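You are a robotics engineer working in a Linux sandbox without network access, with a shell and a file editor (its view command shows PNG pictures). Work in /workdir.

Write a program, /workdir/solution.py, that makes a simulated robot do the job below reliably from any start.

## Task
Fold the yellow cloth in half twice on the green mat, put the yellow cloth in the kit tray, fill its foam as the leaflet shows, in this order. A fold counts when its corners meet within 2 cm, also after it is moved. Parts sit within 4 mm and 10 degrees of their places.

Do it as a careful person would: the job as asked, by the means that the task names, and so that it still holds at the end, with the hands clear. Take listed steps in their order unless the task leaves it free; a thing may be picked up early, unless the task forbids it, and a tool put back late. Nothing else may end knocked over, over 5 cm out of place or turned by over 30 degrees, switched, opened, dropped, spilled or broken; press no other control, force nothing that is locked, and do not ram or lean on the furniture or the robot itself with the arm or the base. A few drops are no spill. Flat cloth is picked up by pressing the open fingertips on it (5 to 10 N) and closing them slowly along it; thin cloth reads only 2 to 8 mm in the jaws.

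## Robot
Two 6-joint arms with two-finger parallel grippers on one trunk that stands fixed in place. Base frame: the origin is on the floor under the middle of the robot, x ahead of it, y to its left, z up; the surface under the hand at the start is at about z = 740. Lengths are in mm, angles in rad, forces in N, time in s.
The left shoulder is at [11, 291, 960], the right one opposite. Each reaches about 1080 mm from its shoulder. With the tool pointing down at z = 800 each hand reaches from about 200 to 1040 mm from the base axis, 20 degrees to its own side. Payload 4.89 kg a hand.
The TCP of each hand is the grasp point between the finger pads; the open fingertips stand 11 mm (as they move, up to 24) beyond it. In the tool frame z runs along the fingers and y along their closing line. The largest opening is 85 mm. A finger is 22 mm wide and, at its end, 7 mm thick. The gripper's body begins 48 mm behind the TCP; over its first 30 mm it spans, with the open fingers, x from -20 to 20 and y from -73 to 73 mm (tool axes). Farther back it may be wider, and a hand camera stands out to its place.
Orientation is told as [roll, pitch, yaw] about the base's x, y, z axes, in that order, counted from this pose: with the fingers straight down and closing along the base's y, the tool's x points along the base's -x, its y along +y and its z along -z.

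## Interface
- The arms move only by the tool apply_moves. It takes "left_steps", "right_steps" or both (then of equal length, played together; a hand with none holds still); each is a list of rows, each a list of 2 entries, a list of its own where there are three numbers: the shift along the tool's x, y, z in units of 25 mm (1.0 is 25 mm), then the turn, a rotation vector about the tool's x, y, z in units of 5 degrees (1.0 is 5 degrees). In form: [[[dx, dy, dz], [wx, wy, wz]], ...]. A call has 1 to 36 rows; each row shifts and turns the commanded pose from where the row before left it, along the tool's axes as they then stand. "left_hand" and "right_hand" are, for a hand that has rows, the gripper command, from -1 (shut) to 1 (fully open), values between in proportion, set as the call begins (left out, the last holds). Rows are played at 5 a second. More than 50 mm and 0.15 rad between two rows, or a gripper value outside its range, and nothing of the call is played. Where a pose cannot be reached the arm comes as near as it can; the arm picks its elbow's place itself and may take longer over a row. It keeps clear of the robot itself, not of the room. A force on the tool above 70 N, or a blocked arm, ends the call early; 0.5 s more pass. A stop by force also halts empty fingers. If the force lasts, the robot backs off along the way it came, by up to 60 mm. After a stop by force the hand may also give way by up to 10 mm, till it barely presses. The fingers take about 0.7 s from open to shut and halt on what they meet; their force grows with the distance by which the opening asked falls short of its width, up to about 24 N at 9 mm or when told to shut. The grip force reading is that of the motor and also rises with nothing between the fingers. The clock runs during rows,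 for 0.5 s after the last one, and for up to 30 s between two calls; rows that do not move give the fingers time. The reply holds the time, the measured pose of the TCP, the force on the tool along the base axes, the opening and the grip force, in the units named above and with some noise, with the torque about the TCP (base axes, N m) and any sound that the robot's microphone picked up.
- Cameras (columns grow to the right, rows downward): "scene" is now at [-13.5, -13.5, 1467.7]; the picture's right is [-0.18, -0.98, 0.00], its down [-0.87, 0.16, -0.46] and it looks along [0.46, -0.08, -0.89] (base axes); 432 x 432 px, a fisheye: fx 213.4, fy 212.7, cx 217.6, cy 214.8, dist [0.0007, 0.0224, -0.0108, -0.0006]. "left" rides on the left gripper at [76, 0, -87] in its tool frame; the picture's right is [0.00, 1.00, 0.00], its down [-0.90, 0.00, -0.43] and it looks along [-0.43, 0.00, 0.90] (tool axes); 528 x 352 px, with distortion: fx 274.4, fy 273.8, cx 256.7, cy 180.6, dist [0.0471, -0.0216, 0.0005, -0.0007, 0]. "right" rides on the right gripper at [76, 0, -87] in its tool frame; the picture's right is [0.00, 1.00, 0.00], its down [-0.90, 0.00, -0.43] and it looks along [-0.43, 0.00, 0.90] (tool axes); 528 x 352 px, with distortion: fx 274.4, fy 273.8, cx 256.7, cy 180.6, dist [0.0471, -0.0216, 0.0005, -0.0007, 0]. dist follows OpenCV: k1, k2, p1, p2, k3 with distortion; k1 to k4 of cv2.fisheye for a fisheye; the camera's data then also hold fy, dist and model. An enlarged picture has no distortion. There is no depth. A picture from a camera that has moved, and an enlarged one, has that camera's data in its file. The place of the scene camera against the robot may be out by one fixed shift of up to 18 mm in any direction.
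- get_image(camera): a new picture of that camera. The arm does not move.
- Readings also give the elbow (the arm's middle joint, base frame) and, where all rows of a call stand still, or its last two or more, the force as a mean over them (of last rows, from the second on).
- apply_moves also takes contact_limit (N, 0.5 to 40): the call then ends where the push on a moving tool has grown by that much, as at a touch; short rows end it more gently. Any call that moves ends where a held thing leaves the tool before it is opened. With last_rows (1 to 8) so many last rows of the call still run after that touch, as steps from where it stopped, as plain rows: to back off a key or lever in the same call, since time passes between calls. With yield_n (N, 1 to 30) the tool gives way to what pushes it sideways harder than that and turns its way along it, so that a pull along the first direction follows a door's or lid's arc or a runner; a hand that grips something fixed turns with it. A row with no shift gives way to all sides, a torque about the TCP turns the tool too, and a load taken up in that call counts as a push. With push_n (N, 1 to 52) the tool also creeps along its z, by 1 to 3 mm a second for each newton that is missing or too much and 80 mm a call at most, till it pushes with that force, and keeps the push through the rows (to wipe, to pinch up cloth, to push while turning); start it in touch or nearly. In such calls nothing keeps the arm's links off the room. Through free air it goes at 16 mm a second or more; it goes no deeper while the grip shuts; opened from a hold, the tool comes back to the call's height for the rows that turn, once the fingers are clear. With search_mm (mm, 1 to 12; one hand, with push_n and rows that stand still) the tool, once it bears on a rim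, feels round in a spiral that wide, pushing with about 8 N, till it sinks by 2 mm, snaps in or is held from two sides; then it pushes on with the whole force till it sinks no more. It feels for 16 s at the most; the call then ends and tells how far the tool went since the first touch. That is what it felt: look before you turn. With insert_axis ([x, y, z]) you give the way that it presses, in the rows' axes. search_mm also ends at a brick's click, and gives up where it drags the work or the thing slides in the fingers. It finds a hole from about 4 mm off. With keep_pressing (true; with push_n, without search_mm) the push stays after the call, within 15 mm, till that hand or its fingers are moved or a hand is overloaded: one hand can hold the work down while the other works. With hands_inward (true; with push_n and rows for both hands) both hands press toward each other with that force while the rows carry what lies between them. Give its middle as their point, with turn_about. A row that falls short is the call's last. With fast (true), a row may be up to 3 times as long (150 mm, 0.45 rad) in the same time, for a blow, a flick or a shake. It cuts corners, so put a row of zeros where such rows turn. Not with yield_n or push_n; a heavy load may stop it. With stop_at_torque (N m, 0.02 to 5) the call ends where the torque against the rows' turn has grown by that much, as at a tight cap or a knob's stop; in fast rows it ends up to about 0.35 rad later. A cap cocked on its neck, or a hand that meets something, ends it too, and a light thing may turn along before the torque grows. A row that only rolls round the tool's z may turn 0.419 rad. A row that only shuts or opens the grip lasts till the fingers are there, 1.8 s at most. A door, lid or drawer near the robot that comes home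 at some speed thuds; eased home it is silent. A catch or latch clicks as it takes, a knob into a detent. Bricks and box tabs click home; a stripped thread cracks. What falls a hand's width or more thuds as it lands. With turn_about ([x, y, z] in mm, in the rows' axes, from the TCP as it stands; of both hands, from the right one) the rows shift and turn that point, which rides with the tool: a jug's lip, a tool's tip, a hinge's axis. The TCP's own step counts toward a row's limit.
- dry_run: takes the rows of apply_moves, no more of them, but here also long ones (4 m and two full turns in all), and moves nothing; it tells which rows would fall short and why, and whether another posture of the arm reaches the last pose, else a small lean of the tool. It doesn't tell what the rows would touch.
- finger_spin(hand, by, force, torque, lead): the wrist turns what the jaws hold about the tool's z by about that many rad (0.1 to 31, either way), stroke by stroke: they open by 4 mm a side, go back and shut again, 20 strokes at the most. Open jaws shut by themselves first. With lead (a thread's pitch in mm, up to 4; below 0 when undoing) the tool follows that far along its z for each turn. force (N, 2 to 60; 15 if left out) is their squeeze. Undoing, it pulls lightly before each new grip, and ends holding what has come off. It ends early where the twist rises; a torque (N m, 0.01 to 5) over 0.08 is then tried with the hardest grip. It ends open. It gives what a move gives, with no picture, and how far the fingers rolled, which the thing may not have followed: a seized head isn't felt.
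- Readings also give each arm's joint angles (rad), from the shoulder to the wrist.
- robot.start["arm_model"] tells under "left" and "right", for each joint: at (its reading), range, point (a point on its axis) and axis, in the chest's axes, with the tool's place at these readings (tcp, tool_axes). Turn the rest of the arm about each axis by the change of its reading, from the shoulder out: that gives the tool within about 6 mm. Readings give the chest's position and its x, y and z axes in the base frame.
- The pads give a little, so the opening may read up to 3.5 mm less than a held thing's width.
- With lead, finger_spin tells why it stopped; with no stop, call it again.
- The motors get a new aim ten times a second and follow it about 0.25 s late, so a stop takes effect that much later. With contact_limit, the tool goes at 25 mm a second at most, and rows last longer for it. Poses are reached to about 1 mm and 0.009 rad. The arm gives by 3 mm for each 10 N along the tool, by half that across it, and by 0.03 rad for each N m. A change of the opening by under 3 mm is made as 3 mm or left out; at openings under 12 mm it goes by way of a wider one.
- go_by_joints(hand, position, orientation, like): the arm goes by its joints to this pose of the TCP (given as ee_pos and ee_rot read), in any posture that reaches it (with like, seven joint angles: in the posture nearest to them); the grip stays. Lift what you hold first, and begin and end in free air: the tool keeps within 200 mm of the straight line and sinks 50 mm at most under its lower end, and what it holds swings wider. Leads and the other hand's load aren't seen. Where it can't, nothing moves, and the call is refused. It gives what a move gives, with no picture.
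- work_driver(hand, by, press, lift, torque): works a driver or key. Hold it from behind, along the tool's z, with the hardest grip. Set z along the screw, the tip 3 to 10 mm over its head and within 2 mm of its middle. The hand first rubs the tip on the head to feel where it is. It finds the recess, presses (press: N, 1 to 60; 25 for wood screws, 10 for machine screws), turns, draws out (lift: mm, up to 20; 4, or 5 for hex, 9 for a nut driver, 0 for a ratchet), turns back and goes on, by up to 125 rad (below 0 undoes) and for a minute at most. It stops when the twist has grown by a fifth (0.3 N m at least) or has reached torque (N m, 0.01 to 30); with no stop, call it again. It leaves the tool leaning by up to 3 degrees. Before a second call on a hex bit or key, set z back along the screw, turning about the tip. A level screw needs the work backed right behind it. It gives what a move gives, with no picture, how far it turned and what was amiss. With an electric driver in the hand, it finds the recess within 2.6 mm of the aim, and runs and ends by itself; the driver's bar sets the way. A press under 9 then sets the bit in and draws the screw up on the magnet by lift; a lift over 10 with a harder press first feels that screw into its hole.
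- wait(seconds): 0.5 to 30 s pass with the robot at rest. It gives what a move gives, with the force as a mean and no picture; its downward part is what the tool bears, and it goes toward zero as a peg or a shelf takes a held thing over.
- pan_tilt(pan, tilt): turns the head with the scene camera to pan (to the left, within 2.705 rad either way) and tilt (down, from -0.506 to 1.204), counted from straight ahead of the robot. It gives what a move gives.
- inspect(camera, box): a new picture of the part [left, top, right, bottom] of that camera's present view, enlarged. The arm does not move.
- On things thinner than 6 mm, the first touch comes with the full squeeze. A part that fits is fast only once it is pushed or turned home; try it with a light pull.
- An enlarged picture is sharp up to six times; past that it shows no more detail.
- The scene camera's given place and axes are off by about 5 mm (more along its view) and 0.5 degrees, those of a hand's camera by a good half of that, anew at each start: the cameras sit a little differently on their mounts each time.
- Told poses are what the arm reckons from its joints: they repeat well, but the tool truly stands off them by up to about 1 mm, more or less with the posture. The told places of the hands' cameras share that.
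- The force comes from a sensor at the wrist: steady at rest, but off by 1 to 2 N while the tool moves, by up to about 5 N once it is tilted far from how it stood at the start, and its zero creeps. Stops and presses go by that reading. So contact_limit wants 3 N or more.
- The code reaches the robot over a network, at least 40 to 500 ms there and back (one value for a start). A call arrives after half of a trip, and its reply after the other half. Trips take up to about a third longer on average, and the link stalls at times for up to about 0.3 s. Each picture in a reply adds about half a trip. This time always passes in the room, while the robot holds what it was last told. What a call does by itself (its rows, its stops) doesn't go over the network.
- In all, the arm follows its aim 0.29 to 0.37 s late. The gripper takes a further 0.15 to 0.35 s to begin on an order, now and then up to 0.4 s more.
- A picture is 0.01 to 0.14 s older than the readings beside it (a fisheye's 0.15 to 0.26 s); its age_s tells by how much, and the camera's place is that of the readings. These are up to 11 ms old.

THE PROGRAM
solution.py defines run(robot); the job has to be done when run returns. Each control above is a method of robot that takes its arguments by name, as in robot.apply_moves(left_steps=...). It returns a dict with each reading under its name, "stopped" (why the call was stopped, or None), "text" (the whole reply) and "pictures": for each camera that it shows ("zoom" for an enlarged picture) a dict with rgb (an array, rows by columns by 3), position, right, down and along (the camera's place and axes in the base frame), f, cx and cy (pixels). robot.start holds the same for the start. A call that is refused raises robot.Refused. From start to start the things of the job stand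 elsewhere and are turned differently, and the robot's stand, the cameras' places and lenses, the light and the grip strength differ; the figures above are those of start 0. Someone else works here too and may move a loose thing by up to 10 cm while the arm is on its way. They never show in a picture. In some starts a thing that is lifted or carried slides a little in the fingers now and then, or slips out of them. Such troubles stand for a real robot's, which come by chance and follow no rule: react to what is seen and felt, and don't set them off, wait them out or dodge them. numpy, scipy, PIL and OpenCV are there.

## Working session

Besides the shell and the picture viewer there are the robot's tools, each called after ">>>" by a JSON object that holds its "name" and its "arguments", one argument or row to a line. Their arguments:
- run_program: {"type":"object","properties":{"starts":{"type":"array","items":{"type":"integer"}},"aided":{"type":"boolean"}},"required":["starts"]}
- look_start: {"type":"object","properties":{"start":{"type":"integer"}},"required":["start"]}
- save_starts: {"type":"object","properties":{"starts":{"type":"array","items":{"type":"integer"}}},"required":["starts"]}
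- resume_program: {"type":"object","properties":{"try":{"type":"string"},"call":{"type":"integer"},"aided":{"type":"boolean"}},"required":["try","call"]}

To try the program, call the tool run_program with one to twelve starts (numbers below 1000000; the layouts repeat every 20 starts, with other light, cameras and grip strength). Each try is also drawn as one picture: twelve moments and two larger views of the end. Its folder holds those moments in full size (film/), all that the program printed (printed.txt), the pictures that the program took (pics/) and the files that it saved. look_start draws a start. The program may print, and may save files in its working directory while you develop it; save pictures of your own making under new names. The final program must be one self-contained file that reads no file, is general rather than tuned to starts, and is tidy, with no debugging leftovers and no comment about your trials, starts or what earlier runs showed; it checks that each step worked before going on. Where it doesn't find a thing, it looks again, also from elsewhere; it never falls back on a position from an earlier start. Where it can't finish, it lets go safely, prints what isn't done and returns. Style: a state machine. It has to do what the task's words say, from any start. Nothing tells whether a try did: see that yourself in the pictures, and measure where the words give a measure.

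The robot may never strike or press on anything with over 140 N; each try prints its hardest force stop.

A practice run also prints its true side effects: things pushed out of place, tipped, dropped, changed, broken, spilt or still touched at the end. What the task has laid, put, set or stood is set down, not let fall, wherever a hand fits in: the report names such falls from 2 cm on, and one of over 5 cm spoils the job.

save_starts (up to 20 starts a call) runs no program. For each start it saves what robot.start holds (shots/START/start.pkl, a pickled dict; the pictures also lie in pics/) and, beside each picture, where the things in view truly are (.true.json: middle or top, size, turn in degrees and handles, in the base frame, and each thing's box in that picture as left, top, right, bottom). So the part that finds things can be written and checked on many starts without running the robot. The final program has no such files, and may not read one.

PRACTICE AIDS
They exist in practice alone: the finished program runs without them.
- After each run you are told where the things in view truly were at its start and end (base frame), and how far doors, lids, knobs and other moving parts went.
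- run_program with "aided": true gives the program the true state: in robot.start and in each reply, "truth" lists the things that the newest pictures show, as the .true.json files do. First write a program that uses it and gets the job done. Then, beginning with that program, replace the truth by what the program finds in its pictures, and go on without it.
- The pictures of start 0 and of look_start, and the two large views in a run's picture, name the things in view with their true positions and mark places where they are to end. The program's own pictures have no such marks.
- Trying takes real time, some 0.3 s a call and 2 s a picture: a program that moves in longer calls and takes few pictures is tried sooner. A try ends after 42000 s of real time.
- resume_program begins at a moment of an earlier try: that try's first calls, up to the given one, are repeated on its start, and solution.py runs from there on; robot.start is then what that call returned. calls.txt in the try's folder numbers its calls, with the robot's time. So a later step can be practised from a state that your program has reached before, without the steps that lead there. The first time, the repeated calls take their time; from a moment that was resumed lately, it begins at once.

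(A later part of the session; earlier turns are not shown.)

```bash
cd /workdir && for s in 1 2 3 4; do echo == $s; grep '^##' runs/155_start$s/log.txt | grep -v -E '## (tray|rough|calib|survey)' | tr -d "[]{}()" | sed 's/array//g' | tr -s ' ' | cut -c1-170 | head -34; done
```

```text
== 1
## find pocket squeegee 0.8 561.7 -344.8 789. -0.1, -0.0, 1.0 T559, -345, 789 -90 2
## move 560., -345., 808., -89., -6., -0., 752., -141., 808., -90., -0., -0. 2
## took 3.1 -1.6 -0.1 0.2 -4. -0.2 1.6 T558, -345, 789 -90 3
## FAIL dropped
## find pocket squeegee 1.1 613.2 -331.3 752.4 -0.97, 0.08, 0.25 T613, -331, 753 -94 76
## move 613., -331., 745., -5., -0., -0., 730., 50., 738., 20., -0., -0. 58
## FAIL something is in the way to the pocket squeegee
## find pocket squeegee 1.1 613.2 -331.6 751.7 0.97, -0.07, -0.25 T613, -331, 753 -94 76
## move 595., -330., 756., -4., 4., -1., 753., -138., 808., 179., -80., 1. 58
## took 58.1 0.5 -0.3 -9.5 0.2 -0.5 0.5 T613, -332, 753 -94 76
## FAIL a pose is out of reach
## find pocket squeegee 0.32 543.3 -333.2 755.1 0.01, 0.99, -0.11 T778, 33, 745 0 90
## find pocket squeegee 1.2 777.8 32.8 745.2 0.0, 1.0, -0.01 T778, 33, 745 0 90
## move 778., 33., 738., -90., -0., -0., 735., 54., 738., 20., -0., -0. 58
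## took 58.1 -0.4 0.1 1.7 1.2 -0.4 2.2 T777, 33, 745 0 90
## down 0 0 0.8 0.7 6.9
## find pocket squeegee 1.2 735.5 53.3 745.3 0.94, 0.34, -0.01 T735, 53, 745 109 90
## move 718., 47., 745., 20., -9., -3., 754., -137., 808., 179., -80., 2. 58
## took 58.1 -0.2 -1. -4.1 1. 0. 3.4 T735, 52, 745 110 90
## FAIL stopped in row 35 right hand: the arm was blocked forearm on something outside; the commanded pose is now the measured one
## find pocket squeegee 0.26 772.9 143.4 817.3 -0.99, 0.13, 0.06 T752, -138, 789 -91 174
## find pocket squeegee 0.81 752.5 -136.6 789. -0.1, -0.03, 0.99 T752, -138, 789 -91 174
## move 751., -137., 808., 89., -6., -2., 756., -137., 808., 89., -0., -0. 2
## took 2.4 -0.3 -0.5 0.4 0.7 0.2 0.7 T752, -138, 789 -91 174
## down 0 0 0.2 0. 0.8
## check pocket squeegee 0.74 T756, -140, 789 -91 180
== 2
## find pocket squeegee 0.78 561.6 -345.1 789. -0.1, -0.01, 1.0 T559, -345, 789 -90 2
## move 560., -345., 808., 90., -6., -1., 752., -141., 808., -90., -0., -0. 2
## took 2.9 -2.5 0.5 0.1 -4.5 0.4 0.9 T558, -345, 789 -90 3
## FAIL stopped in row 5 right hand: the held thing left the tool; the commanded pose is now the measured one
## find pocket squeegee 0.88 568.1 -352.6 789. -0.09, -0.0, 1.0 T562, -352, 789 -90 3
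## move 566., -353., 808., -90., -5., -0., 752., -140., 808., -90., -0., -0. 2
## took 4.3 -3.4 -0.4 -0.6 -7.8 0.2 1.3 T561, -352, 789 -90 2
## down 0 0 0.1 -0.3 48.5
## down 2.5 0 -0.2 -2.3 48.7
## down -2.5 0 0.3 2.8 48.8
## down 0 2 2.2 -0.9 48.4
## down 0 -2 -2.9 0.2 48.5
## down 5 0 0.2 -4.4 48.8
## down -5 0 0.1 4.4 48.7
## down 7.5 0 -0.1 -7.4 48.6
## down -7.5 0 0.3 7.4 48.8
## check pocket squeegee 0.0 T509, -353, 753 -90 105
## FAIL the pocket squeegee is not in its hole
## find pocket squeegee 1.0 509.9 -353.3 751.6 0.97, 0.0, 0.26 T509, -353, 753 -90 105
## move 528., -353., 757., 0., -5., 0., 752., -140., 808., 0., -80., -0. 58
## took 58.1 0.3 0.1 -9.2 -0.2 -0.1 -0.7 T509, -353, 753 -90 105
## FAIL a pose is out of reach
## find pocket squeegee 0.54 484.8 -244.2 746.7 -0.03, 1.0, -0.04 T485, -241, 741 -177 90
## find pocket squeegee 1.0 485.8 -241.2 740.5 -0.05, 1.0, 0.01 T485, -241, 741 -177 90
## move 486., -241., 733., -87., -1., 20., 730., 50., 738., 20., -19., -7. 58
## FAIL something is in the way to the pocket squeegee
## find pocket squeegee 0.93 485.7 -241.2 740. -0.05, 1.0, 0.01 T486, -241, 741 -177 90
## move 486., -241., 733., -87., 1., -10., 730., 50., 738., 20., 9., 3. 58
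## FAIL something is in the way to the pocket squeegee
== 3
## find pocket squeegee 0.83 560.6 -345.6 789. -0.09, 0.0, 1.0 T559, -345, 789 -90 2
## move 559., -346., 808., -90., -5., 0., 751., -141., 808., 90., -0., -0. 2
## took 2.4 -2.1 0. 0.5 -5.4 0. 0.9 T558, -345, 789 -90 3
## FAIL dropped
## find pocket squeegee 0.4 619.6 -443.4 789. 0.04, 0.01, 1.0 T625, -459, 769 24 90
## find pocket squeegee 0.51 628.6 -469.2 789. -0.04, -0.02, 1.0 T625, -459, 769 24 90
## find pocket squeegee 0.44 618.3 -444.5 789. 0.01, 0.01, 1.0 T625, -459, 769 24 90
## find pocket squeegee 0.33 543.5 -342.6 749.9 0.03, 1.0, -0.09 T625, -459, 769 24 90
## FAIL the pocket squeegee is not in sight
## find pocket squeegee 0.33 543.4 -342.2 750.2 0.02, 0.99, -0.11 T625, -459, 769 24 90
## find pocket squeegee 0.52 628.8 -469.7 789. -0.04, -0.02, 1.0 T625, -459, 769 24 90
## find pocket squeegee 0.31 621.4 -443. 789. 0.06, 0.02, 1.0 T625, -459, 769 24 90
## find pocket squeegee 0.34 621.4 -442.9 789. 0.06, 0.02, 1.0 T625, -459, 769 24 90
## FAIL the pocket squeegee is not in sight
## find pocket squeegee 0.32 542.2 -342.9 748.1 0.02, 1.0, -0.08 T625, -459, 769 24 90
## find pocket squeegee 0.53 629.1 -470.2 789. -0.04, -0.01, 1.0 T625, -459, 769 24 90
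## find pocket squeegee 0.4 618. -444. 789. 0.03, 0.01, 1.0 T625, -459, 769 24 90
## find pocket squeegee 0.33 540.7 -343.4 789. -0.15, 0.01, 0.99 T625, -459, 769 24 90
## FAIL the pocket squeegee is not in sight
## find pocket squeegee 0.34 540.6 -347.9 789. -0.15, 0.0, 0.99 T625, -459, 769 24 90
## find pocket squeegee 0.53 629.3 -470.5 789. -0.04, -0.01, 1.0 T625, -459, 769 24 90
## find pocket squeegee 0.36 576.9 -343.7 747.4 -0.01, 1.0, -0.07 T625, -459, 769 24 90
## find pocket squeegee 0.39 545.3 -341.1 753. 0.01, 0.99, -0.12 T625, -459, 769 24 90
## FAIL the pocket squeegee is not in sight
== 4
## find pocket squeegee 0.8 508.3 -345.7 789. -0.01, 0.01, 1.0 T509, -345, 789 -90 2
## move 508., -346., 808., -90., -1., 0., 702., -141., 808., -90., -0., -0. 2
## took 2.4 0.1 -0.1 0.9 1.4 -0.7 0.4 T509, -345, 789 -90 1
## FAIL dropped
## find pocket squeegee 0.37 495.3 -341.5 748.1 0.03, 0.99, -0.1 T703, -192, 799 -178 90
## find pocket squeegee 0.43 526.8 -343.7 740.1 -0.01, 1.0, -0.01 T703, -192, 799 -178 90
## find pocket squeegee 0.67 703. -176.3 789. -0.03, -0.02, 1.0 T703, -192, 799 -178 90
## move 702., -177., 808., 93., -2., -1., 702., -141., 808., -90., -0., -0. 2
## took 2.4 0.3 -0.2 0.1 -0.8 0.2 1.4 T704, -192, 799 -177 90
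## down 0 0 0.2 -0.2 -0.8
## check pocket squeegee 0.53 T701, -133, 790 -90 120
```

View /workdir/runs/155_start2/film.png

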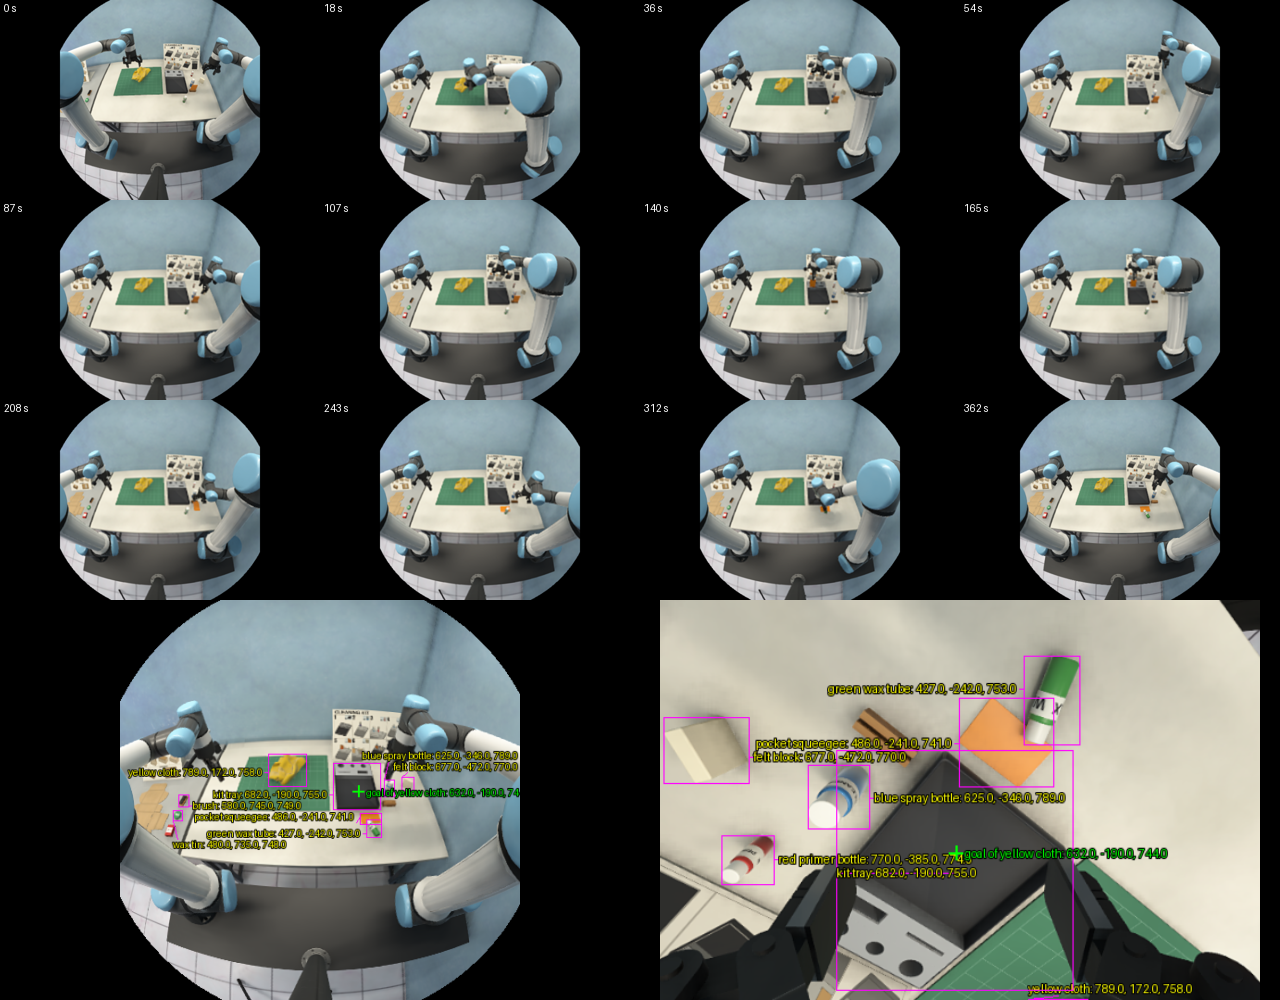

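```bash
cd /workdir && grep -v '^     [lC]' runs/155_start2/log.txt | awk '/## move/{f=1} f' | cut -c1-200 | grep -v -E 'look|picture' | head -70
```

```text
## move [array([ 560., -345.,  808.,   90.,   -6.,   -1.]), array([ 752., -141.,  808.,  -90.,   -0.,   -0.])] 2
46 t=91.7 r=103 move>take>travel  {right_steps: 4, right_hand: -0.58}
     r [553.2, -346.0, 872.5] [-5.8 -0.7 90.1] F[-0.5, 0.0, -0.6] w18.5 g0.0
47 t=94.6 r=104 move>take>feel_toward  {right_steps: 10, contact_limit: 4}
     r [557.0, -345.2, 831.7] [-5.8 -0.7 90.1] F[-0.2, 0.3, -0.7] w18.5 g0.1
48 t=96.1 r=106 put_in>move>take  {right_steps: 1, right_hand: -1.0}
     r [555.2, -345.1, 831.9] [-4.8 -0.7 90.1] F[-4.5, 0.4, 0.9] w2.9 g18.4
## took 2.9 [-2.5  0.5  0.1] [-4.5  0.4  0.9] T[558, -345, 789] -90 3
49 t=98.1 r=108 put_in>move>dropping  {right_steps: 5}
     r [556.7, -345.5, 861.4] [-5.6 -0.7 90.1] F[-0.4, 0.3, -1.2] w0.0 g19.7
     STOP stopped in row 5 (right hand): the held thing left the tool; the commanded pose is now the measured one
50 t=99.6 r=109 put_in>move>let_go  {right_steps: 1, right_hand: -0.69}
     r [556.7, -345.5, 861.5] [-5.6 -0.7 90.1] F[-0.2, 0.2, -1.2] w12.7 g0.1
51 t=101.3 r=110 put_in>move>let_go  {right_steps: 4}
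     r [551.3, -346.2, 911.0] [-5.6 -0.7 90.1] F[-0.4, 0.2, -0.7] w12.7 g0.1
## FAIL stopped in row 5 (right hand): the held thing left the tool; the commanded pose is now the measured one
     r [745.1, -190.5, 924.6] [ 0.2 -9.9  0.1] F[-0.3, 0.3, -0.5] w85.2 g0.2
     r [744.8, -190.4, 924.0] [  0.2 -10.    0.1] F[-0.6, 0.1, -0.5] w85.2 g0.1
## tray 0.55 [ 680.1 -189.8  770. ] 0.08148215778336312
     r [560.0, -325.7, 934.0] [  0.1 -13.2 -85.3] F[-0.4, -0.3, -0.8] w85.2 g0.0
     r [560.0, -325.3, 934.0] [  0.  -13.3 -85.2] F[-0.2, -0.1, -1.0] w85.2 g0.0
     r [542.2, -345.0, 933.2] [  0.  -12.8  -0.1] F[0.1, 0.2, -1.5] w85.2 g0.1
     r [542.2, -345.0, 933.2] [  0.  -12.8  -0.1] F[0.2, 0.1, -1.5] w85.2 g0.1
     r [560.0, -351.1, 934.3] [-0.7 -8.3 85.4] F[-0.1, 0.2, -0.9] w85.2 g0.2
     r [559.9, -351.1, 934.2] [-0.7 -8.3 85.4] F[-0.2, 0.2, -1.1] w85.2 g0.0
## find pocket squeegee 0.88 [ 568.1 -352.6  789. ] [-0.09, -0.0, 1.0] T[562, -352, 789] -90 3
## move [array([ 566., -353.,  808.,  -90.,   -5.,   -0.]), array([ 752., -140.,  808.,  -90.,   -0.,   -0.])] 2
64 t=130.3 r=129 move>take>travel  {right_steps: 27, right_hand: -0.58}
     r [560.3, -352.9, 872.7] [  4.9   0.  -90. ] F[-0.2, 0.4, -0.9] w18.0 g0.0
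65 t=133.2 r=130 move>take>feel_toward  {right_steps: 10, contact_limit: 4}
     r [564.4, -353.0, 831.5] [  4.9   0.  -90. ] F[-0.8, 0.3, -0.4] w18.0 g0.1
66 t=134.7 r=132 put_in>move>take  {right_steps: 1, right_hand: -1.0}
     r [561.5, -353.0, 831.3] [  3.7   0.  -90. ] F[-7.8, 0.2, 1.3] w4.3 g20.6
## took 4.3 [-3.4 -0.4 -0.6] [-7.8  0.2  1.3] T[561, -352, 789] -90 2
67 t=136.6 r=134 move>dropping>carry  {right_steps: 5}
     r [564.2, -352.9, 861.6] [  4.9   0.  -90. ] F[-0.3, 0.0, -1.3] w2.4 g18.5
68 t=140.5 r=138 move>dropping>carry  {right_steps: 15}
     r [748.7, -140.9, 881.6] [  0.1   0.1 -90. ] F[-0.8, 0.5, -0.8] w2.4 g18.3
69 t=141.9 r=140 move>insert>feel_toward  {right_steps: 13, contact_limit: 4}
     r [748.8, -141.1, 880.2] [  0.   0. -90.] F[-0.3, 0.8, 0.1] w2.4 g19.0
     STOP stopped in row 4 (right hand): the force on the tool changed by as much as was asked; the commanded pose now lies on the row's line, as far along as the tool go
## down 0 0 [ 0.1 -0.3 48.5]
70 t=143.4 r=141 put_in>move>insert  {right_steps: 3}
     r [748.4, -143.1, 885.1] [  0.    0.1 -90. ] F[-0.3, 0.6, -0.9] w2.4 g18.7
71 t=145.0 r=143 move>insert>feel_toward  {right_steps: 13, contact_limit: 4}
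     r [748.5, -143.1, 880.4] [  0.    0.1 -90. ] F[0.4, 0.3, -0.2] w2.4 g18.3
     STOP stopped in row 4 (right hand): the force on the tool changed by as much as was asked; the commanded pose now lies on the row's line, as far along as the tool go
## down 2.5 0 [-0.2 -2.3 48.7]
72 t=146.7 r=145 put_in>move>insert  {right_steps: 4}
     r [748.8, -138.4, 885.5] [  0.   0. -90.] F[0.0, -0.1, -1.1] w2.4 g18.7
73 t=148.2 r=147 move>insert>feel_toward  {right_steps: 13, contact_limit: 4}
     r [748.9, -138.0, 880.5] [  0.1   0.1 -90. ] F[-0.3, 0.4, 0.3] w2.4 g18.3
     STOP stopped in row 4 (right hand): the force on the tool changed by as much as was asked; the commanded pose now lies on the row's line, as far along as the tool go
## down -2.5 0 [ 0.3  2.8 48.8]
74 t=149.7 r=149 put_in>move>insert  {right_steps: 3}
     r [749.9, -141.0, 885.1] [  0.   0. -90.] F[-0.5, 0.2, -1.3] w2.4 g18.2
75 t=151.3 r=151 move>insert>feel_toward  {right_steps: 13, contact_limit: 4}
     r [750.9, -141.7, 880.1] [  0.    0.1 -90. ] F[-0.2, 0.1, 0.5] w2.4 g18.0
     STOP stopped in row 4 (right hand): the force on the tool changed by as much as was asked; the commanded pose now lies on the row's line, as far along as the tool go
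## down 0 2 [ 2.2 -0.9 48.4]
76 t=152.9 r=152 put_in>move>insert  {right_steps: 3}
     r [746.6, -140.6, 885.3] [  0.   0. -90.] F[0.0, 0.2, -1.2] w2.4 g18.0
77 t=154.5 r=154 move>insert>feel_toward  {right_steps: 13, contact_limit: 4}
     r [745.8, -140.6, 880.2] [  0.   0. -90.] F[-0.3, 0.2, 0.3] w2.4 g18.1
     STOP stopped in row 4 (right hand): the force on the tool changed by as much as was asked; the commanded pose now lies on the row's line, as far along as the tool go
## down 0 -2 [-2.9  0.2 48.5]
78 t=156.2 r=156 put_in>move>insert  {right_steps: 4}
     r [748.5, -145.2, 885.1] [  0.   0. -90.] F[-0.8, 0.4, -1.3] w2.4 g18.5
79 t=157.7 r=158 move>insert>feel_toward  {right_steps: 13, contact_limit: 4}
     r [748.9, -145.2, 880.5] [  0.   0. -90.] F[-0.4, 0.3, 0.1] w2.4 g18.6
```

```bash
cd /workdir && ls runs/155_start2/film/ && cat dev/crop.py && python3 -c "
from PIL import Image
import glob
fs=sorted(glob.glob('runs/155_start2/film/*'))
print([Image.open(f).size for f in fs])
"
```

```text
00_0s.png
01_18s.png
02_36s.png
03_54s.png
04_87s.png
05_107s.png
06_140s.png
07_165s.png
08_208s.png
09_243s.png
10_312s.png
11_362s.png
import sys,cv2,numpy as np
cols=int(sys.argv[1]); half=int(sys.argv[2]); w=int(sys.argv[3]); I=[]
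for f in sys.argv[4:]:
    i=cv2.resize(cv2.imread(f)[260-half:260+half,260-half:260+half],(w,w),interpolation=cv2.INTER_CUBIC); cv2.putText(i,f[5:-9],(3,12),0,.4,(255,255,255),1); I.append(i)
I+=[I[0]*0]*(-len(I)%cols); cv2.imwrite('view/m.png',np.vstack([np.hstack(I[i:i+cols]) for i in range(0,len(I),cols)]))
[(640, 400), (640, 400), (640, 400), (640, 400), (640, 400), (640, 400), (640, 400), (640, 400), (640, 400), (640, 400), (640, 400), (640, 400)]
```

```bash
cd /workdir && python3 -c "
import cv2,numpy as np
I=[cv2.resize(cv2.imread('runs/155_start2/film/'+f)[80:240,310:470],(420,420),interpolation=cv2.INTER_CUBIC) for f in ('05_107s.png','06_140s.png','07_165s.png')]
cv2.imwrite('view/m.png',np.hstack(I))"; ls runs/155_start2/ runs/155_start2/pics | head -60
```

```text
runs/155_start2/:
calls.txt
film
film.png
log.txt
p003.pkl
p006.pkl
p009.pkl
p012.pkl
p015.pkl
p018.pkl
p021.pkl
p024.pkl
p027.pkl
p030.pkl
p033.pkl
p036.pkl
p039.pkl
p042.pkl
p045.pkl
p054.pkl
p057.pkl
p060.pkl
p063.pkl
p093.pkl
p096.pkl
p099.pkl
p102.pkl
p105.pkl
p119.pkl
p122.pkl
p125.pkl
p128.pkl
p131.pkl
p134.pkl
p137.pkl
p140.pkl
p143.pkl
p146.pkl
p149.pkl
p157.pkl
p160.pkl
p163.pkl
p166.pkl
pics
printed.txt
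res.txt
solution.py

runs/155_start2/pics:
000_left.json
000_left.png
000_right.json
000_right.png
000_scene.json
000_scene.png
003_scene.json
003_scene.png
007_right.json
007_right.png
```

View /workdir/view/m.png

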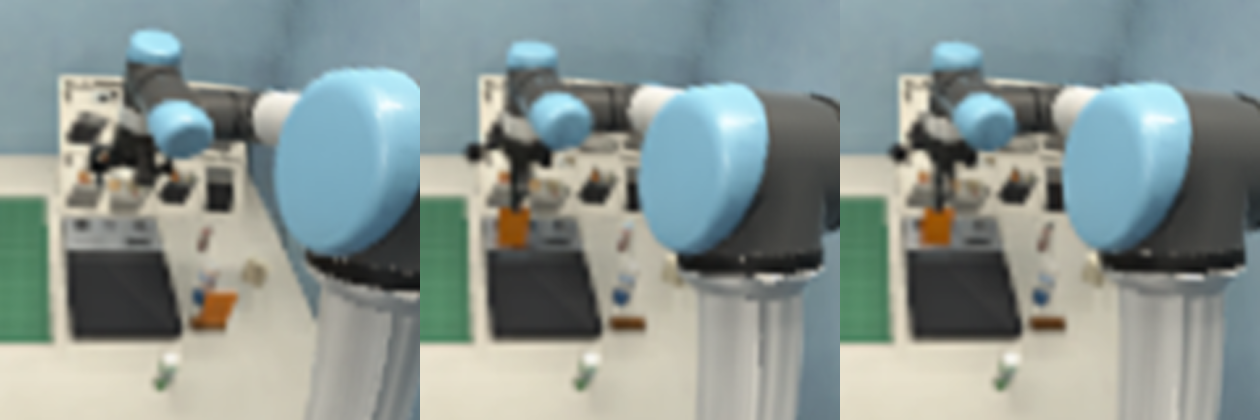

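```bash
cd /workdir && for d in runs/153_start* runs/155_start*; do grep '^##' $d/log.txt | grep -A2 -m1 'find pocket' | tr -d "[]{}()" | sed 's/array//g; s/## //; s/pocket squeegee//' | grep -v '^move' | tr '\n' ' ' | tr -s ' ' | cut -c1-170; echo; done; ls dev; sed -n 1,80p dev/wrap.py
```

```text
find 0.8 561.7 -344.4 789. -0.09, -0.02, 1.0 T559, -345, 789 -90 2 took 3.1 -1.4 0. -0.5 -4.1 0. 1.9 T559, -345, 789 -90 2 

find 0.81 509.6 -345.5 789. -0.06, 0.01, 1.0 T509, -345, 789 -90 2 took 2.4 -0.7 -0.1 -0.4 -3.5 0.8 1. T509, -345, 789 -90 2 

find 0.83 559.3 -346.2 789. -0.07, 0.0, 1.0 T559, -345, 789 -90 2 took 2.5 -0.9 0.7 0.2 -2.8 0. 0.8 T558, -345, 789 -90 3 

find 0.83 511.2 -395.4 789. -0.07, -0.0, 1.0 T509, -395, 789 -90 2 took 2.4 -1.2 0.6 -0.2 -2.9 0.2 1.8 T509, -395, 789 -90 3 

find 0.81 559.2 -393.9 789. -0.02, 0.0, 1.0 T559, -395, 789 -90 2 took 2.4 0.3 -0.2 -0.4 -0.7 -0.7 0.3 T559, -395, 789 -90 1 

find 0.8 560.2 -345.3 789. -0.08, 0.0, 1.0 T559, -345, 789 -90 2 took 2.4 -1.3 0.3 -1.1 -3.3 0.3 2.2 T558, -345, 789 -90 3 

find 0.81 561.4 -344.4 789. -0.1, 0.0, 1.0 T559, -345, 789 -90 2 took 2.9 -2.1 0.2 -0.5 -4.7 0.3 0.6 T558, -345, 789 -90 3 

find 0.79 557.9 -345.1 789. -0.01, 0.01, 1.0 T559, -345, 789 -90 2 took 2.4 0.6 0.9 1. 1.9 0.1 0.4 T559, -345, 789 -90 1 

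find 0.81 610.6 -444.8 789. -0.08, 0.0, 1.0 T609, -445, 789 -90 2 took 2.6 -1.2 0. -0.2 -4.3 0.4 1.2 T608, -445, 789 -90 3 

find 0.8 610.4 -393.7 789. -0.09, -0.02, 1.0 T609, -395, 789 -90 2 took 2.9 -2.2 0.5 -1. -3.9 -0.1 0.1 T608, -395, 789 -90 3 

find 0.83 561.6 -394.4 789. -0.09, -0.0, 1.0 T559, -395, 789 -90 2 took 2.5 -2.6 0. -0.4 -3.2 0.1 1.4 T558, -395, 789 -90 3 

find 0.81 509.2 -344.3 789. -0.02, 0.01, 1.0 T509, -345, 789 -90 2 took 2.4 -0.1 0.1 -0.3 1.2 -0.8 0.6 T509, -345, 789 -90 2 

find 0.8 561.7 -344.8 789. -0.1, -0.0, 1.0 T559, -345, 789 -90 2 took 3.1 -1.6 -0.1 0.2 -4. -0.2 1.6 T558, -345, 789 -90 3 

find 0.78 561.6 -345.1 789. -0.1, -0.01, 1.0 T559, -345, 789 -90 2 took 2.9 -2.5 0.5 0.1 -4.5 0.4 0.9 T558, -345, 789 -90 3 

find 0.83 560.6 -345.6 789. -0.09, 0.0, 1.0 T559, -345, 789 -90 2 took 2.4 -2.1 0. 0.5 -5.4 0. 0.9 T558, -345, 789 -90 3 

find 0.8 508.3 -345.7 789. -0.01, 0.01, 1.0 T509, -345, 789 -90 2 took 2.4 0.1 -0.1 0.9 1.4 -0.7 0.4 T509, -345, 789 -90 1 

find 0.85 509.5 -345.4 789. -0.06, 0.0, 1.0 T509, -345, 789 -90 2 took 2.6 -0.6 -0.4 -0.3 -2.5 0.1 0.9 T509, -345, 789 -90 2 

find 0.81 610.4 -445.1 789. -0.08, 0.0, 1.0 T609, -445, 789 -90 2 took 2.6 -1.1 0. 0. -4. -0.3 1.4 T608, -445, 789 -90 3 

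find 0.79 609.7 -394.9 789. -0.08, -0.0, 1.0 T609, -395, 789 -90 2 took 2.3 -1.2 -0.3 -0.2 -3.4 -0.8 0.7 T609, -395, 789 -90 3 

find 0.86 560.5 -394.9 789. -0.08, -0.0, 1.0 T559, -395, 789 -90 2 took 2.5 -1.4 -0.3 0.6 -3.3 -1.4 1.2 T558, -395, 789 -90 3 

a1.py
a2.py
build.sh
c1.py
cal.py
cl.sh
cloth_v1.txt
cloth_v10.txt
cloth_v2.txt
cloth_v3.txt
cloth_v4.txt
cloth_v5.txt
cloth_v6.txt
cloth_v7.txt
cloth_v8.txt
cloth_v9.txt
crop.py
e1.py
e2.py
e3.py
e4.py
e5.py
env.py
f1.py
f2.py
f3.py
f4.py
f5.py
f6.py
fake.py
fine.py
g1.py
g2.py
g3.py
g4.py
ga.py
h1.py
h2.py
h3.py
h4.py
h5.py
j1.py
j2.py
j3.py
k1.py
k2.py
k3.py
k4.py
k5.py
k6.py
k7.py
k8.py
last.sh
lib0.py
looks.py
m1.py
m2.py
mont.py
old_body.py
old_core.py
p1.py
p2.py
parts.sh
r.sh
r1.py
r2.py
r3.py
r4.py
r5.py
r6.py
rows.py
see.sh
short.sh
spade.py
t1.py
t_cloth.py
t_gap2.py
t_lag.py
t_open.py
t_parts.py
t_vis.py
t_vis2.py
t_vis3.py
two.sh
u1.py
u2.py
u3.py
u4.py
v1.py
vis0.py
w.py
wrap.py
x.py


# ---- dev wrapper
import sys as _sys, os as _os, time as _time, pickle as _pickle, traceback as _tb
np.set_printoptions(precision=1,suppress=True,linewidth=200,legacy='1.25')
_LOG=None; _RES=None; SPY=None
def LOG(*a):
    print(*a,file=_LOG,flush=True)
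def DEV(*a):
    a=[round(float(v),1) if isinstance(v,float) and abs(v)>1 else v for v in a]
    if SPY is None: return print(*a)
    print(SPY.n,*a,file=_RES,flush=True); LOG('##',*a)
def TRUE():
    C=SPY.corners()
    return f"{C.astype(int).tolist()} top {SPY.truth['yellow cloth']['top_z']:.0f} sp {max(norm(p-q) for p in C for q in C):.0f}".replace(', ',',') if len(C) else ''
class Spy:
    def __init__(s,r):
        s._r=r; s.start=dict(r.start); s.Refused=r.Refused; s.n=0; s.t0=_time.time(); s.truth={}; s._t(r.start); s.hist=[]; s.time=0
        if 'arm_model' not in s.start or 'left_ee_pos' not in s.start:
            s.start=dict(s.wait(seconds=0.5)); s.start['arm_model']=_pickle.load(open('/workdir/shots/0/start.pkl','rb'))['arm_model']
    def _t(s,r):
        for t in r.get('truth') or []: s.truth[t['name']+('_top' if 'top' in t else '')]=t
    def corners(s):
        return np.array(s.truth['yellow cloth']['own_corners']) if 'yellow cloth' in s.truth else np.zeros((0,3))
    def __getattr__(s,name):
        def call(**kw):
            st=[f.name for f in _tb.extract_stack()[:-1] if f.name not in('play','follow','go','shift','rest','run','_run','<module>','call','_run_code','_run_module_as_main','main')][-3:]
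            r=getattr(s._r,name)(**kw); s.n+=1; s._t(r); s.time=r.get('time',s.time)
            o={k:(len(v) if k.endswith('steps') else (round(v,2) if isinstance(v,float) else v)) for k,v in kw.items()}
            line=f"{s.n} t={s.time} r={_time.time()-s.t0:.0f} {'>'.join(st)} {name if name!='apply_moves' else ''} {str(o).replace(chr(39),'')}"
            for h in HANDS:
                if h+'_steps' in kw and h+'_ee_pos' in r:
                    line+=f"\n     {h[0]} {r[h+'_ee_pos']} {np.degrees(r[h+'_ee_rot'])} F{r[h+'_contact_force']} w{r[h+'_width']} g{r[h+'_grasp_force']}"
            if r.get('stopped'): line+='\n     STOP '+r['stopped'][:160]
            for l in r['text'].split('\n'):
                if 'sound' in l or 'heard' in l or 'reach' in l or 'search' in l or name=='dry_run': line+='\n     '+l
            if name=='apply_moves' and r.get('truth') and len(s.corners()): line+="\n     C "+TRUE()
            LOG(line)
            for p in r.get('pictures',{}).values():
                _pickle.dump(dict(pic=p,truth=dict(s.truth),reading=s.hist[-1] if s.hist else None,where=st),open(f'p{s.n:03d}.pkl','wb'))
            if 'left_ee_pos' in r: s.hist=[{k:v for k,v in r.items() if k!='pictures'}]
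            return r
        return call
def SAVE(plan,name,marks=()):
    if SPY is None: return
    o=np.clip(plan.rgb,0,255).astype(np.uint8).copy()
    for ms,col in((SPY.corners(),(255,0,0)),(marks,(0,0,255))):
        for q in ms: cv2.circle(o,tuple(int(round(v)) for v in ((np.array(q[:2])-plan.origin)/plan.step)[::-1]),5,col,2)
    cv2.imwrite(f'o{SPY.n:03d}_{name}.png',o[::-1,::-1,::-1])
SHOTS=[]
def SHOT(name):
    for h in SHOTS:
        r=SPY.inspect(camera=h,box=[137,160,377,310]); cv2.imwrite(f'o{SPY.n:03d}_{name}.png',r['pictures']['zoom']['rgb'][::-1,::-1,::-1])
_run=run
def run(robot):
    global _LOG,_RES,SPY
    _LOG=open('log.txt','w'); _RES=open('res.txt','w'); SPY=Spy(robot); LOG(_os.getcwd())
    try: _run(SPY)
    except StepFailed as e: DEV('FAILED',e)
def TRUTH(p):
    t=SPY.truth.get(p.name); return f"T{t['centre']} {t['yaw']} {t['tilt']}".replace('.0','') if t else ''
```

```bash
cd /workdir && for s in 5 6 7 8; do echo == $s; grep '^##' runs/155_start$s/log.txt | grep -v -E '## (tray|rough|calib|survey|down [-0-9.]* [-0-9.]*[1-9])' | tr -d "[]{}()" | sed 's/array//g; s/## //; s/pocket squeegee//; s/\.,//g' | tr -s ' ' | cut -c1-130 | tail -n +4 | head -24; done
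```

```text
== 5
FAIL dropped
find 1.1 567.3 -382.9 742. -0.05, 1.0, 0.08 T568, -383, 741 2 90
move 567 -383 735 -87 -0 -0 680 50 738 20 -0 -0. 58
took 57.9 -0.3 -0.6 0.8 0.6 -0.3 2.5 T567, -383, 741 3 90
down 0 0 0. 0.3 0.9
find 1.2 679.7 49. 745.3 0.94, 0.34, -0.0 T680, 50, 745 110 90
move 698 55 745 20 10 3 701 -141 808 -0 -80 0. 58
took 57.9 0.1 -0.1 -4.1 -0.7 1. 2.6 T680, 49, 745 110 90
FAIL stopped in row 20 right hand: the arm was blocked forearm on something outside; the commanded pose is now the measured one
find 0.42 719.5 -78.3 810.6 1.0, 0.01, -0.02 T748, -138, 771 92 90
find 1.2 746.4 -138.8 771.2 1.0, 0.03, -0.01 T748, -138, 771 92 90
move 765 -138 771 2 10 1 702 -141 808 -0 -80 0. 58
took 57.9 0.7 -0.6 -3.7 -0.8 -0.1 3.4 T747, -139, 771 92 90
FAIL stopped in row 19 right hand: the arm was blocked forearm on something outside; the commanded pose is now the measured one
find 1.2 745.4 -141.6 770.8 1.0, 0.01, -0.01 T746, -141, 771 91 90
move 726 -142 771 1 -10 0 703 -141 808 180 -80 0. 58
took 57.9 -0.2 -0.1 -3.3 0.1 0.4 4.8 T747, -143, 771 89 90
FAIL stopped in row 34 right hand: the arm was blocked forearm on something outside; the commanded pose is now the measured one
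find 0.89 775.5 -22.8 747.3 -0.98, 0.17, 0.02 T777, -21, 745 80 90
move 776 -23 740 -10 -5 1 686 49 738 20 -5 -2. 58
took 22.1 0.2 0.2 6.9 -0.3 0.2 7.2 T778, -18, 745 80 90
FAIL the is not in the fingers
== 6
FAIL dropped
find 0.79 531.9 -384.3 739.6 0.17, 0.98, -0.03 T533, -385, 741 -10 90
move 532 -384 732 -100 -0 -0 780 -50 738 20 -0 -0. 58
took 58.1 0.3 0.1 3.4 -2.6 0.2 4.9 T532, -384, 741 -10 90
down 0 0 -0.4 -0.1 -1.3
find 1.2 779.5 -49.4 745.3 0.94, 0.34, -0.0 T780, -49, 745 110 90
FAIL the hand cannot get at the 
find 1.2 779.5 -49.3 745.1 0.94, 0.34, 0.0 T780, -49, 745 110 90
FAIL the hand cannot get at the 
find 1.2 779.3 -49.3 745.3 0.94, 0.34, 0.0 T780, -49, 745 110 90
FAIL the hand cannot get at the 
find 1.2 779.4 -49.3 745.7 0.94, 0.34, -0.01 T780, -49, 745 110 90
FAIL the hand cannot get at the 
== 7
FAIL dropped
find 1.1 699.7 -392.4 741.9 -0.31, 0.95, 0.05 T701, -393, 741 -163 90
move 700 -392 735 -72 -0 -0 778 1 738 20 -0 -0. 58
took 58.5 -0.4 -0.4 0.4 -0.5 -0.4 3.3 T700, -394, 741 -163 90
down 0 0 -0.3 -0. 7.4
find 1.2 782.2 -4.3 745. 0.94, 0.35, -0.01 T783, -5, 745 -70 90
FAIL the hand cannot get at the 
find 1.2 782.4 -4.3 744.9 0.94, 0.35, -0.01 T783, -5, 745 -70 90
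FAIL the hand cannot get at the 
find 1.2 782.3 -4.2 745.1 0.94, 0.35, -0.02 T783, -5, 745 -70 90
FAIL the hand cannot get at the 
find 1.2 782.4 -4.2 744.6 0.93, 0.36, -0.01 T783, -5, 745 -70 90
FAIL the hand cannot get at the 
== 8
FAIL dropped
find 0.9 623.9 -514.4 740.4 -0.45, 0.9, 0.01 T623, -514, 741 26 90
move 624 -514 733 -64 -7 13 730 0 738 20 -14 -5. 58
took 58.0 -0.1 0.5 5.6 -1. -1.7 3.7 T624, -514, 741 26 90
down 0 0 -1. 0.5 -0.4
find 1.2 728.4 0.5 744.9 0.94, 0.34, -0.0 T728, 0, 745 110 90
move 746 7 745 20 9 4 752 -191 808 0 -80 -0. 58
took 58.0 0. 0. -2.9 -0.6 0.8 0.9 T728, 0, 745 110 90
FAIL stopped in row 20 right hand: the arm was blocked forearm on something outside; the commanded pose is now the measured one
find 0.25 703.9 -99.9 815.8 1.0, -0.01, 0.02 T694, -282, 759 -159 84
find 1.1 694.5 -281.6 758.7 -0.31, 0.94, -0.13 T694, -282, 759 -159 84
move 695 -282 751 -71 -0 -0 733 -0 738 20 -0 -0. 58
FAIL something is in the way to the 
find 1.1 691.8 -284.2 745.9 -0.25, 0.97, -0.02 T692, -285, 745 -165 90
move 692 -284 739 -75 3 -10 733 0 738 20 9 3. 58
FAIL something is in the way to the 
find 1.1 691.7 -284. 745.6 -0.25, 0.97, -0.02 T692, -285, 745 -165 90
move 692 -284 738 -76 -7 29 733 0 738 20 -28 -10. 58
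took 58.0 -0.4 0.8 7.3 -1. -0.9 2.4 T693, -288, 745 -163 90
down 0 0 -0. -0.2 1. 
find 1.2 737. 2. 745.2 0.92, 0.38, -0.0 T737, 2, 745 -68 90
move 755 9 745 22 9 4 755 -191 808 0 -80 -0. 58
took 58.0 -0.1 -0.5 -3.3 -0.1 0. 2.9 T737, 2, 745 -68 90
FAIL stopped in row 20 right hand: the arm was blocked forearm on something outside; the commanded pose is now the measured one
```

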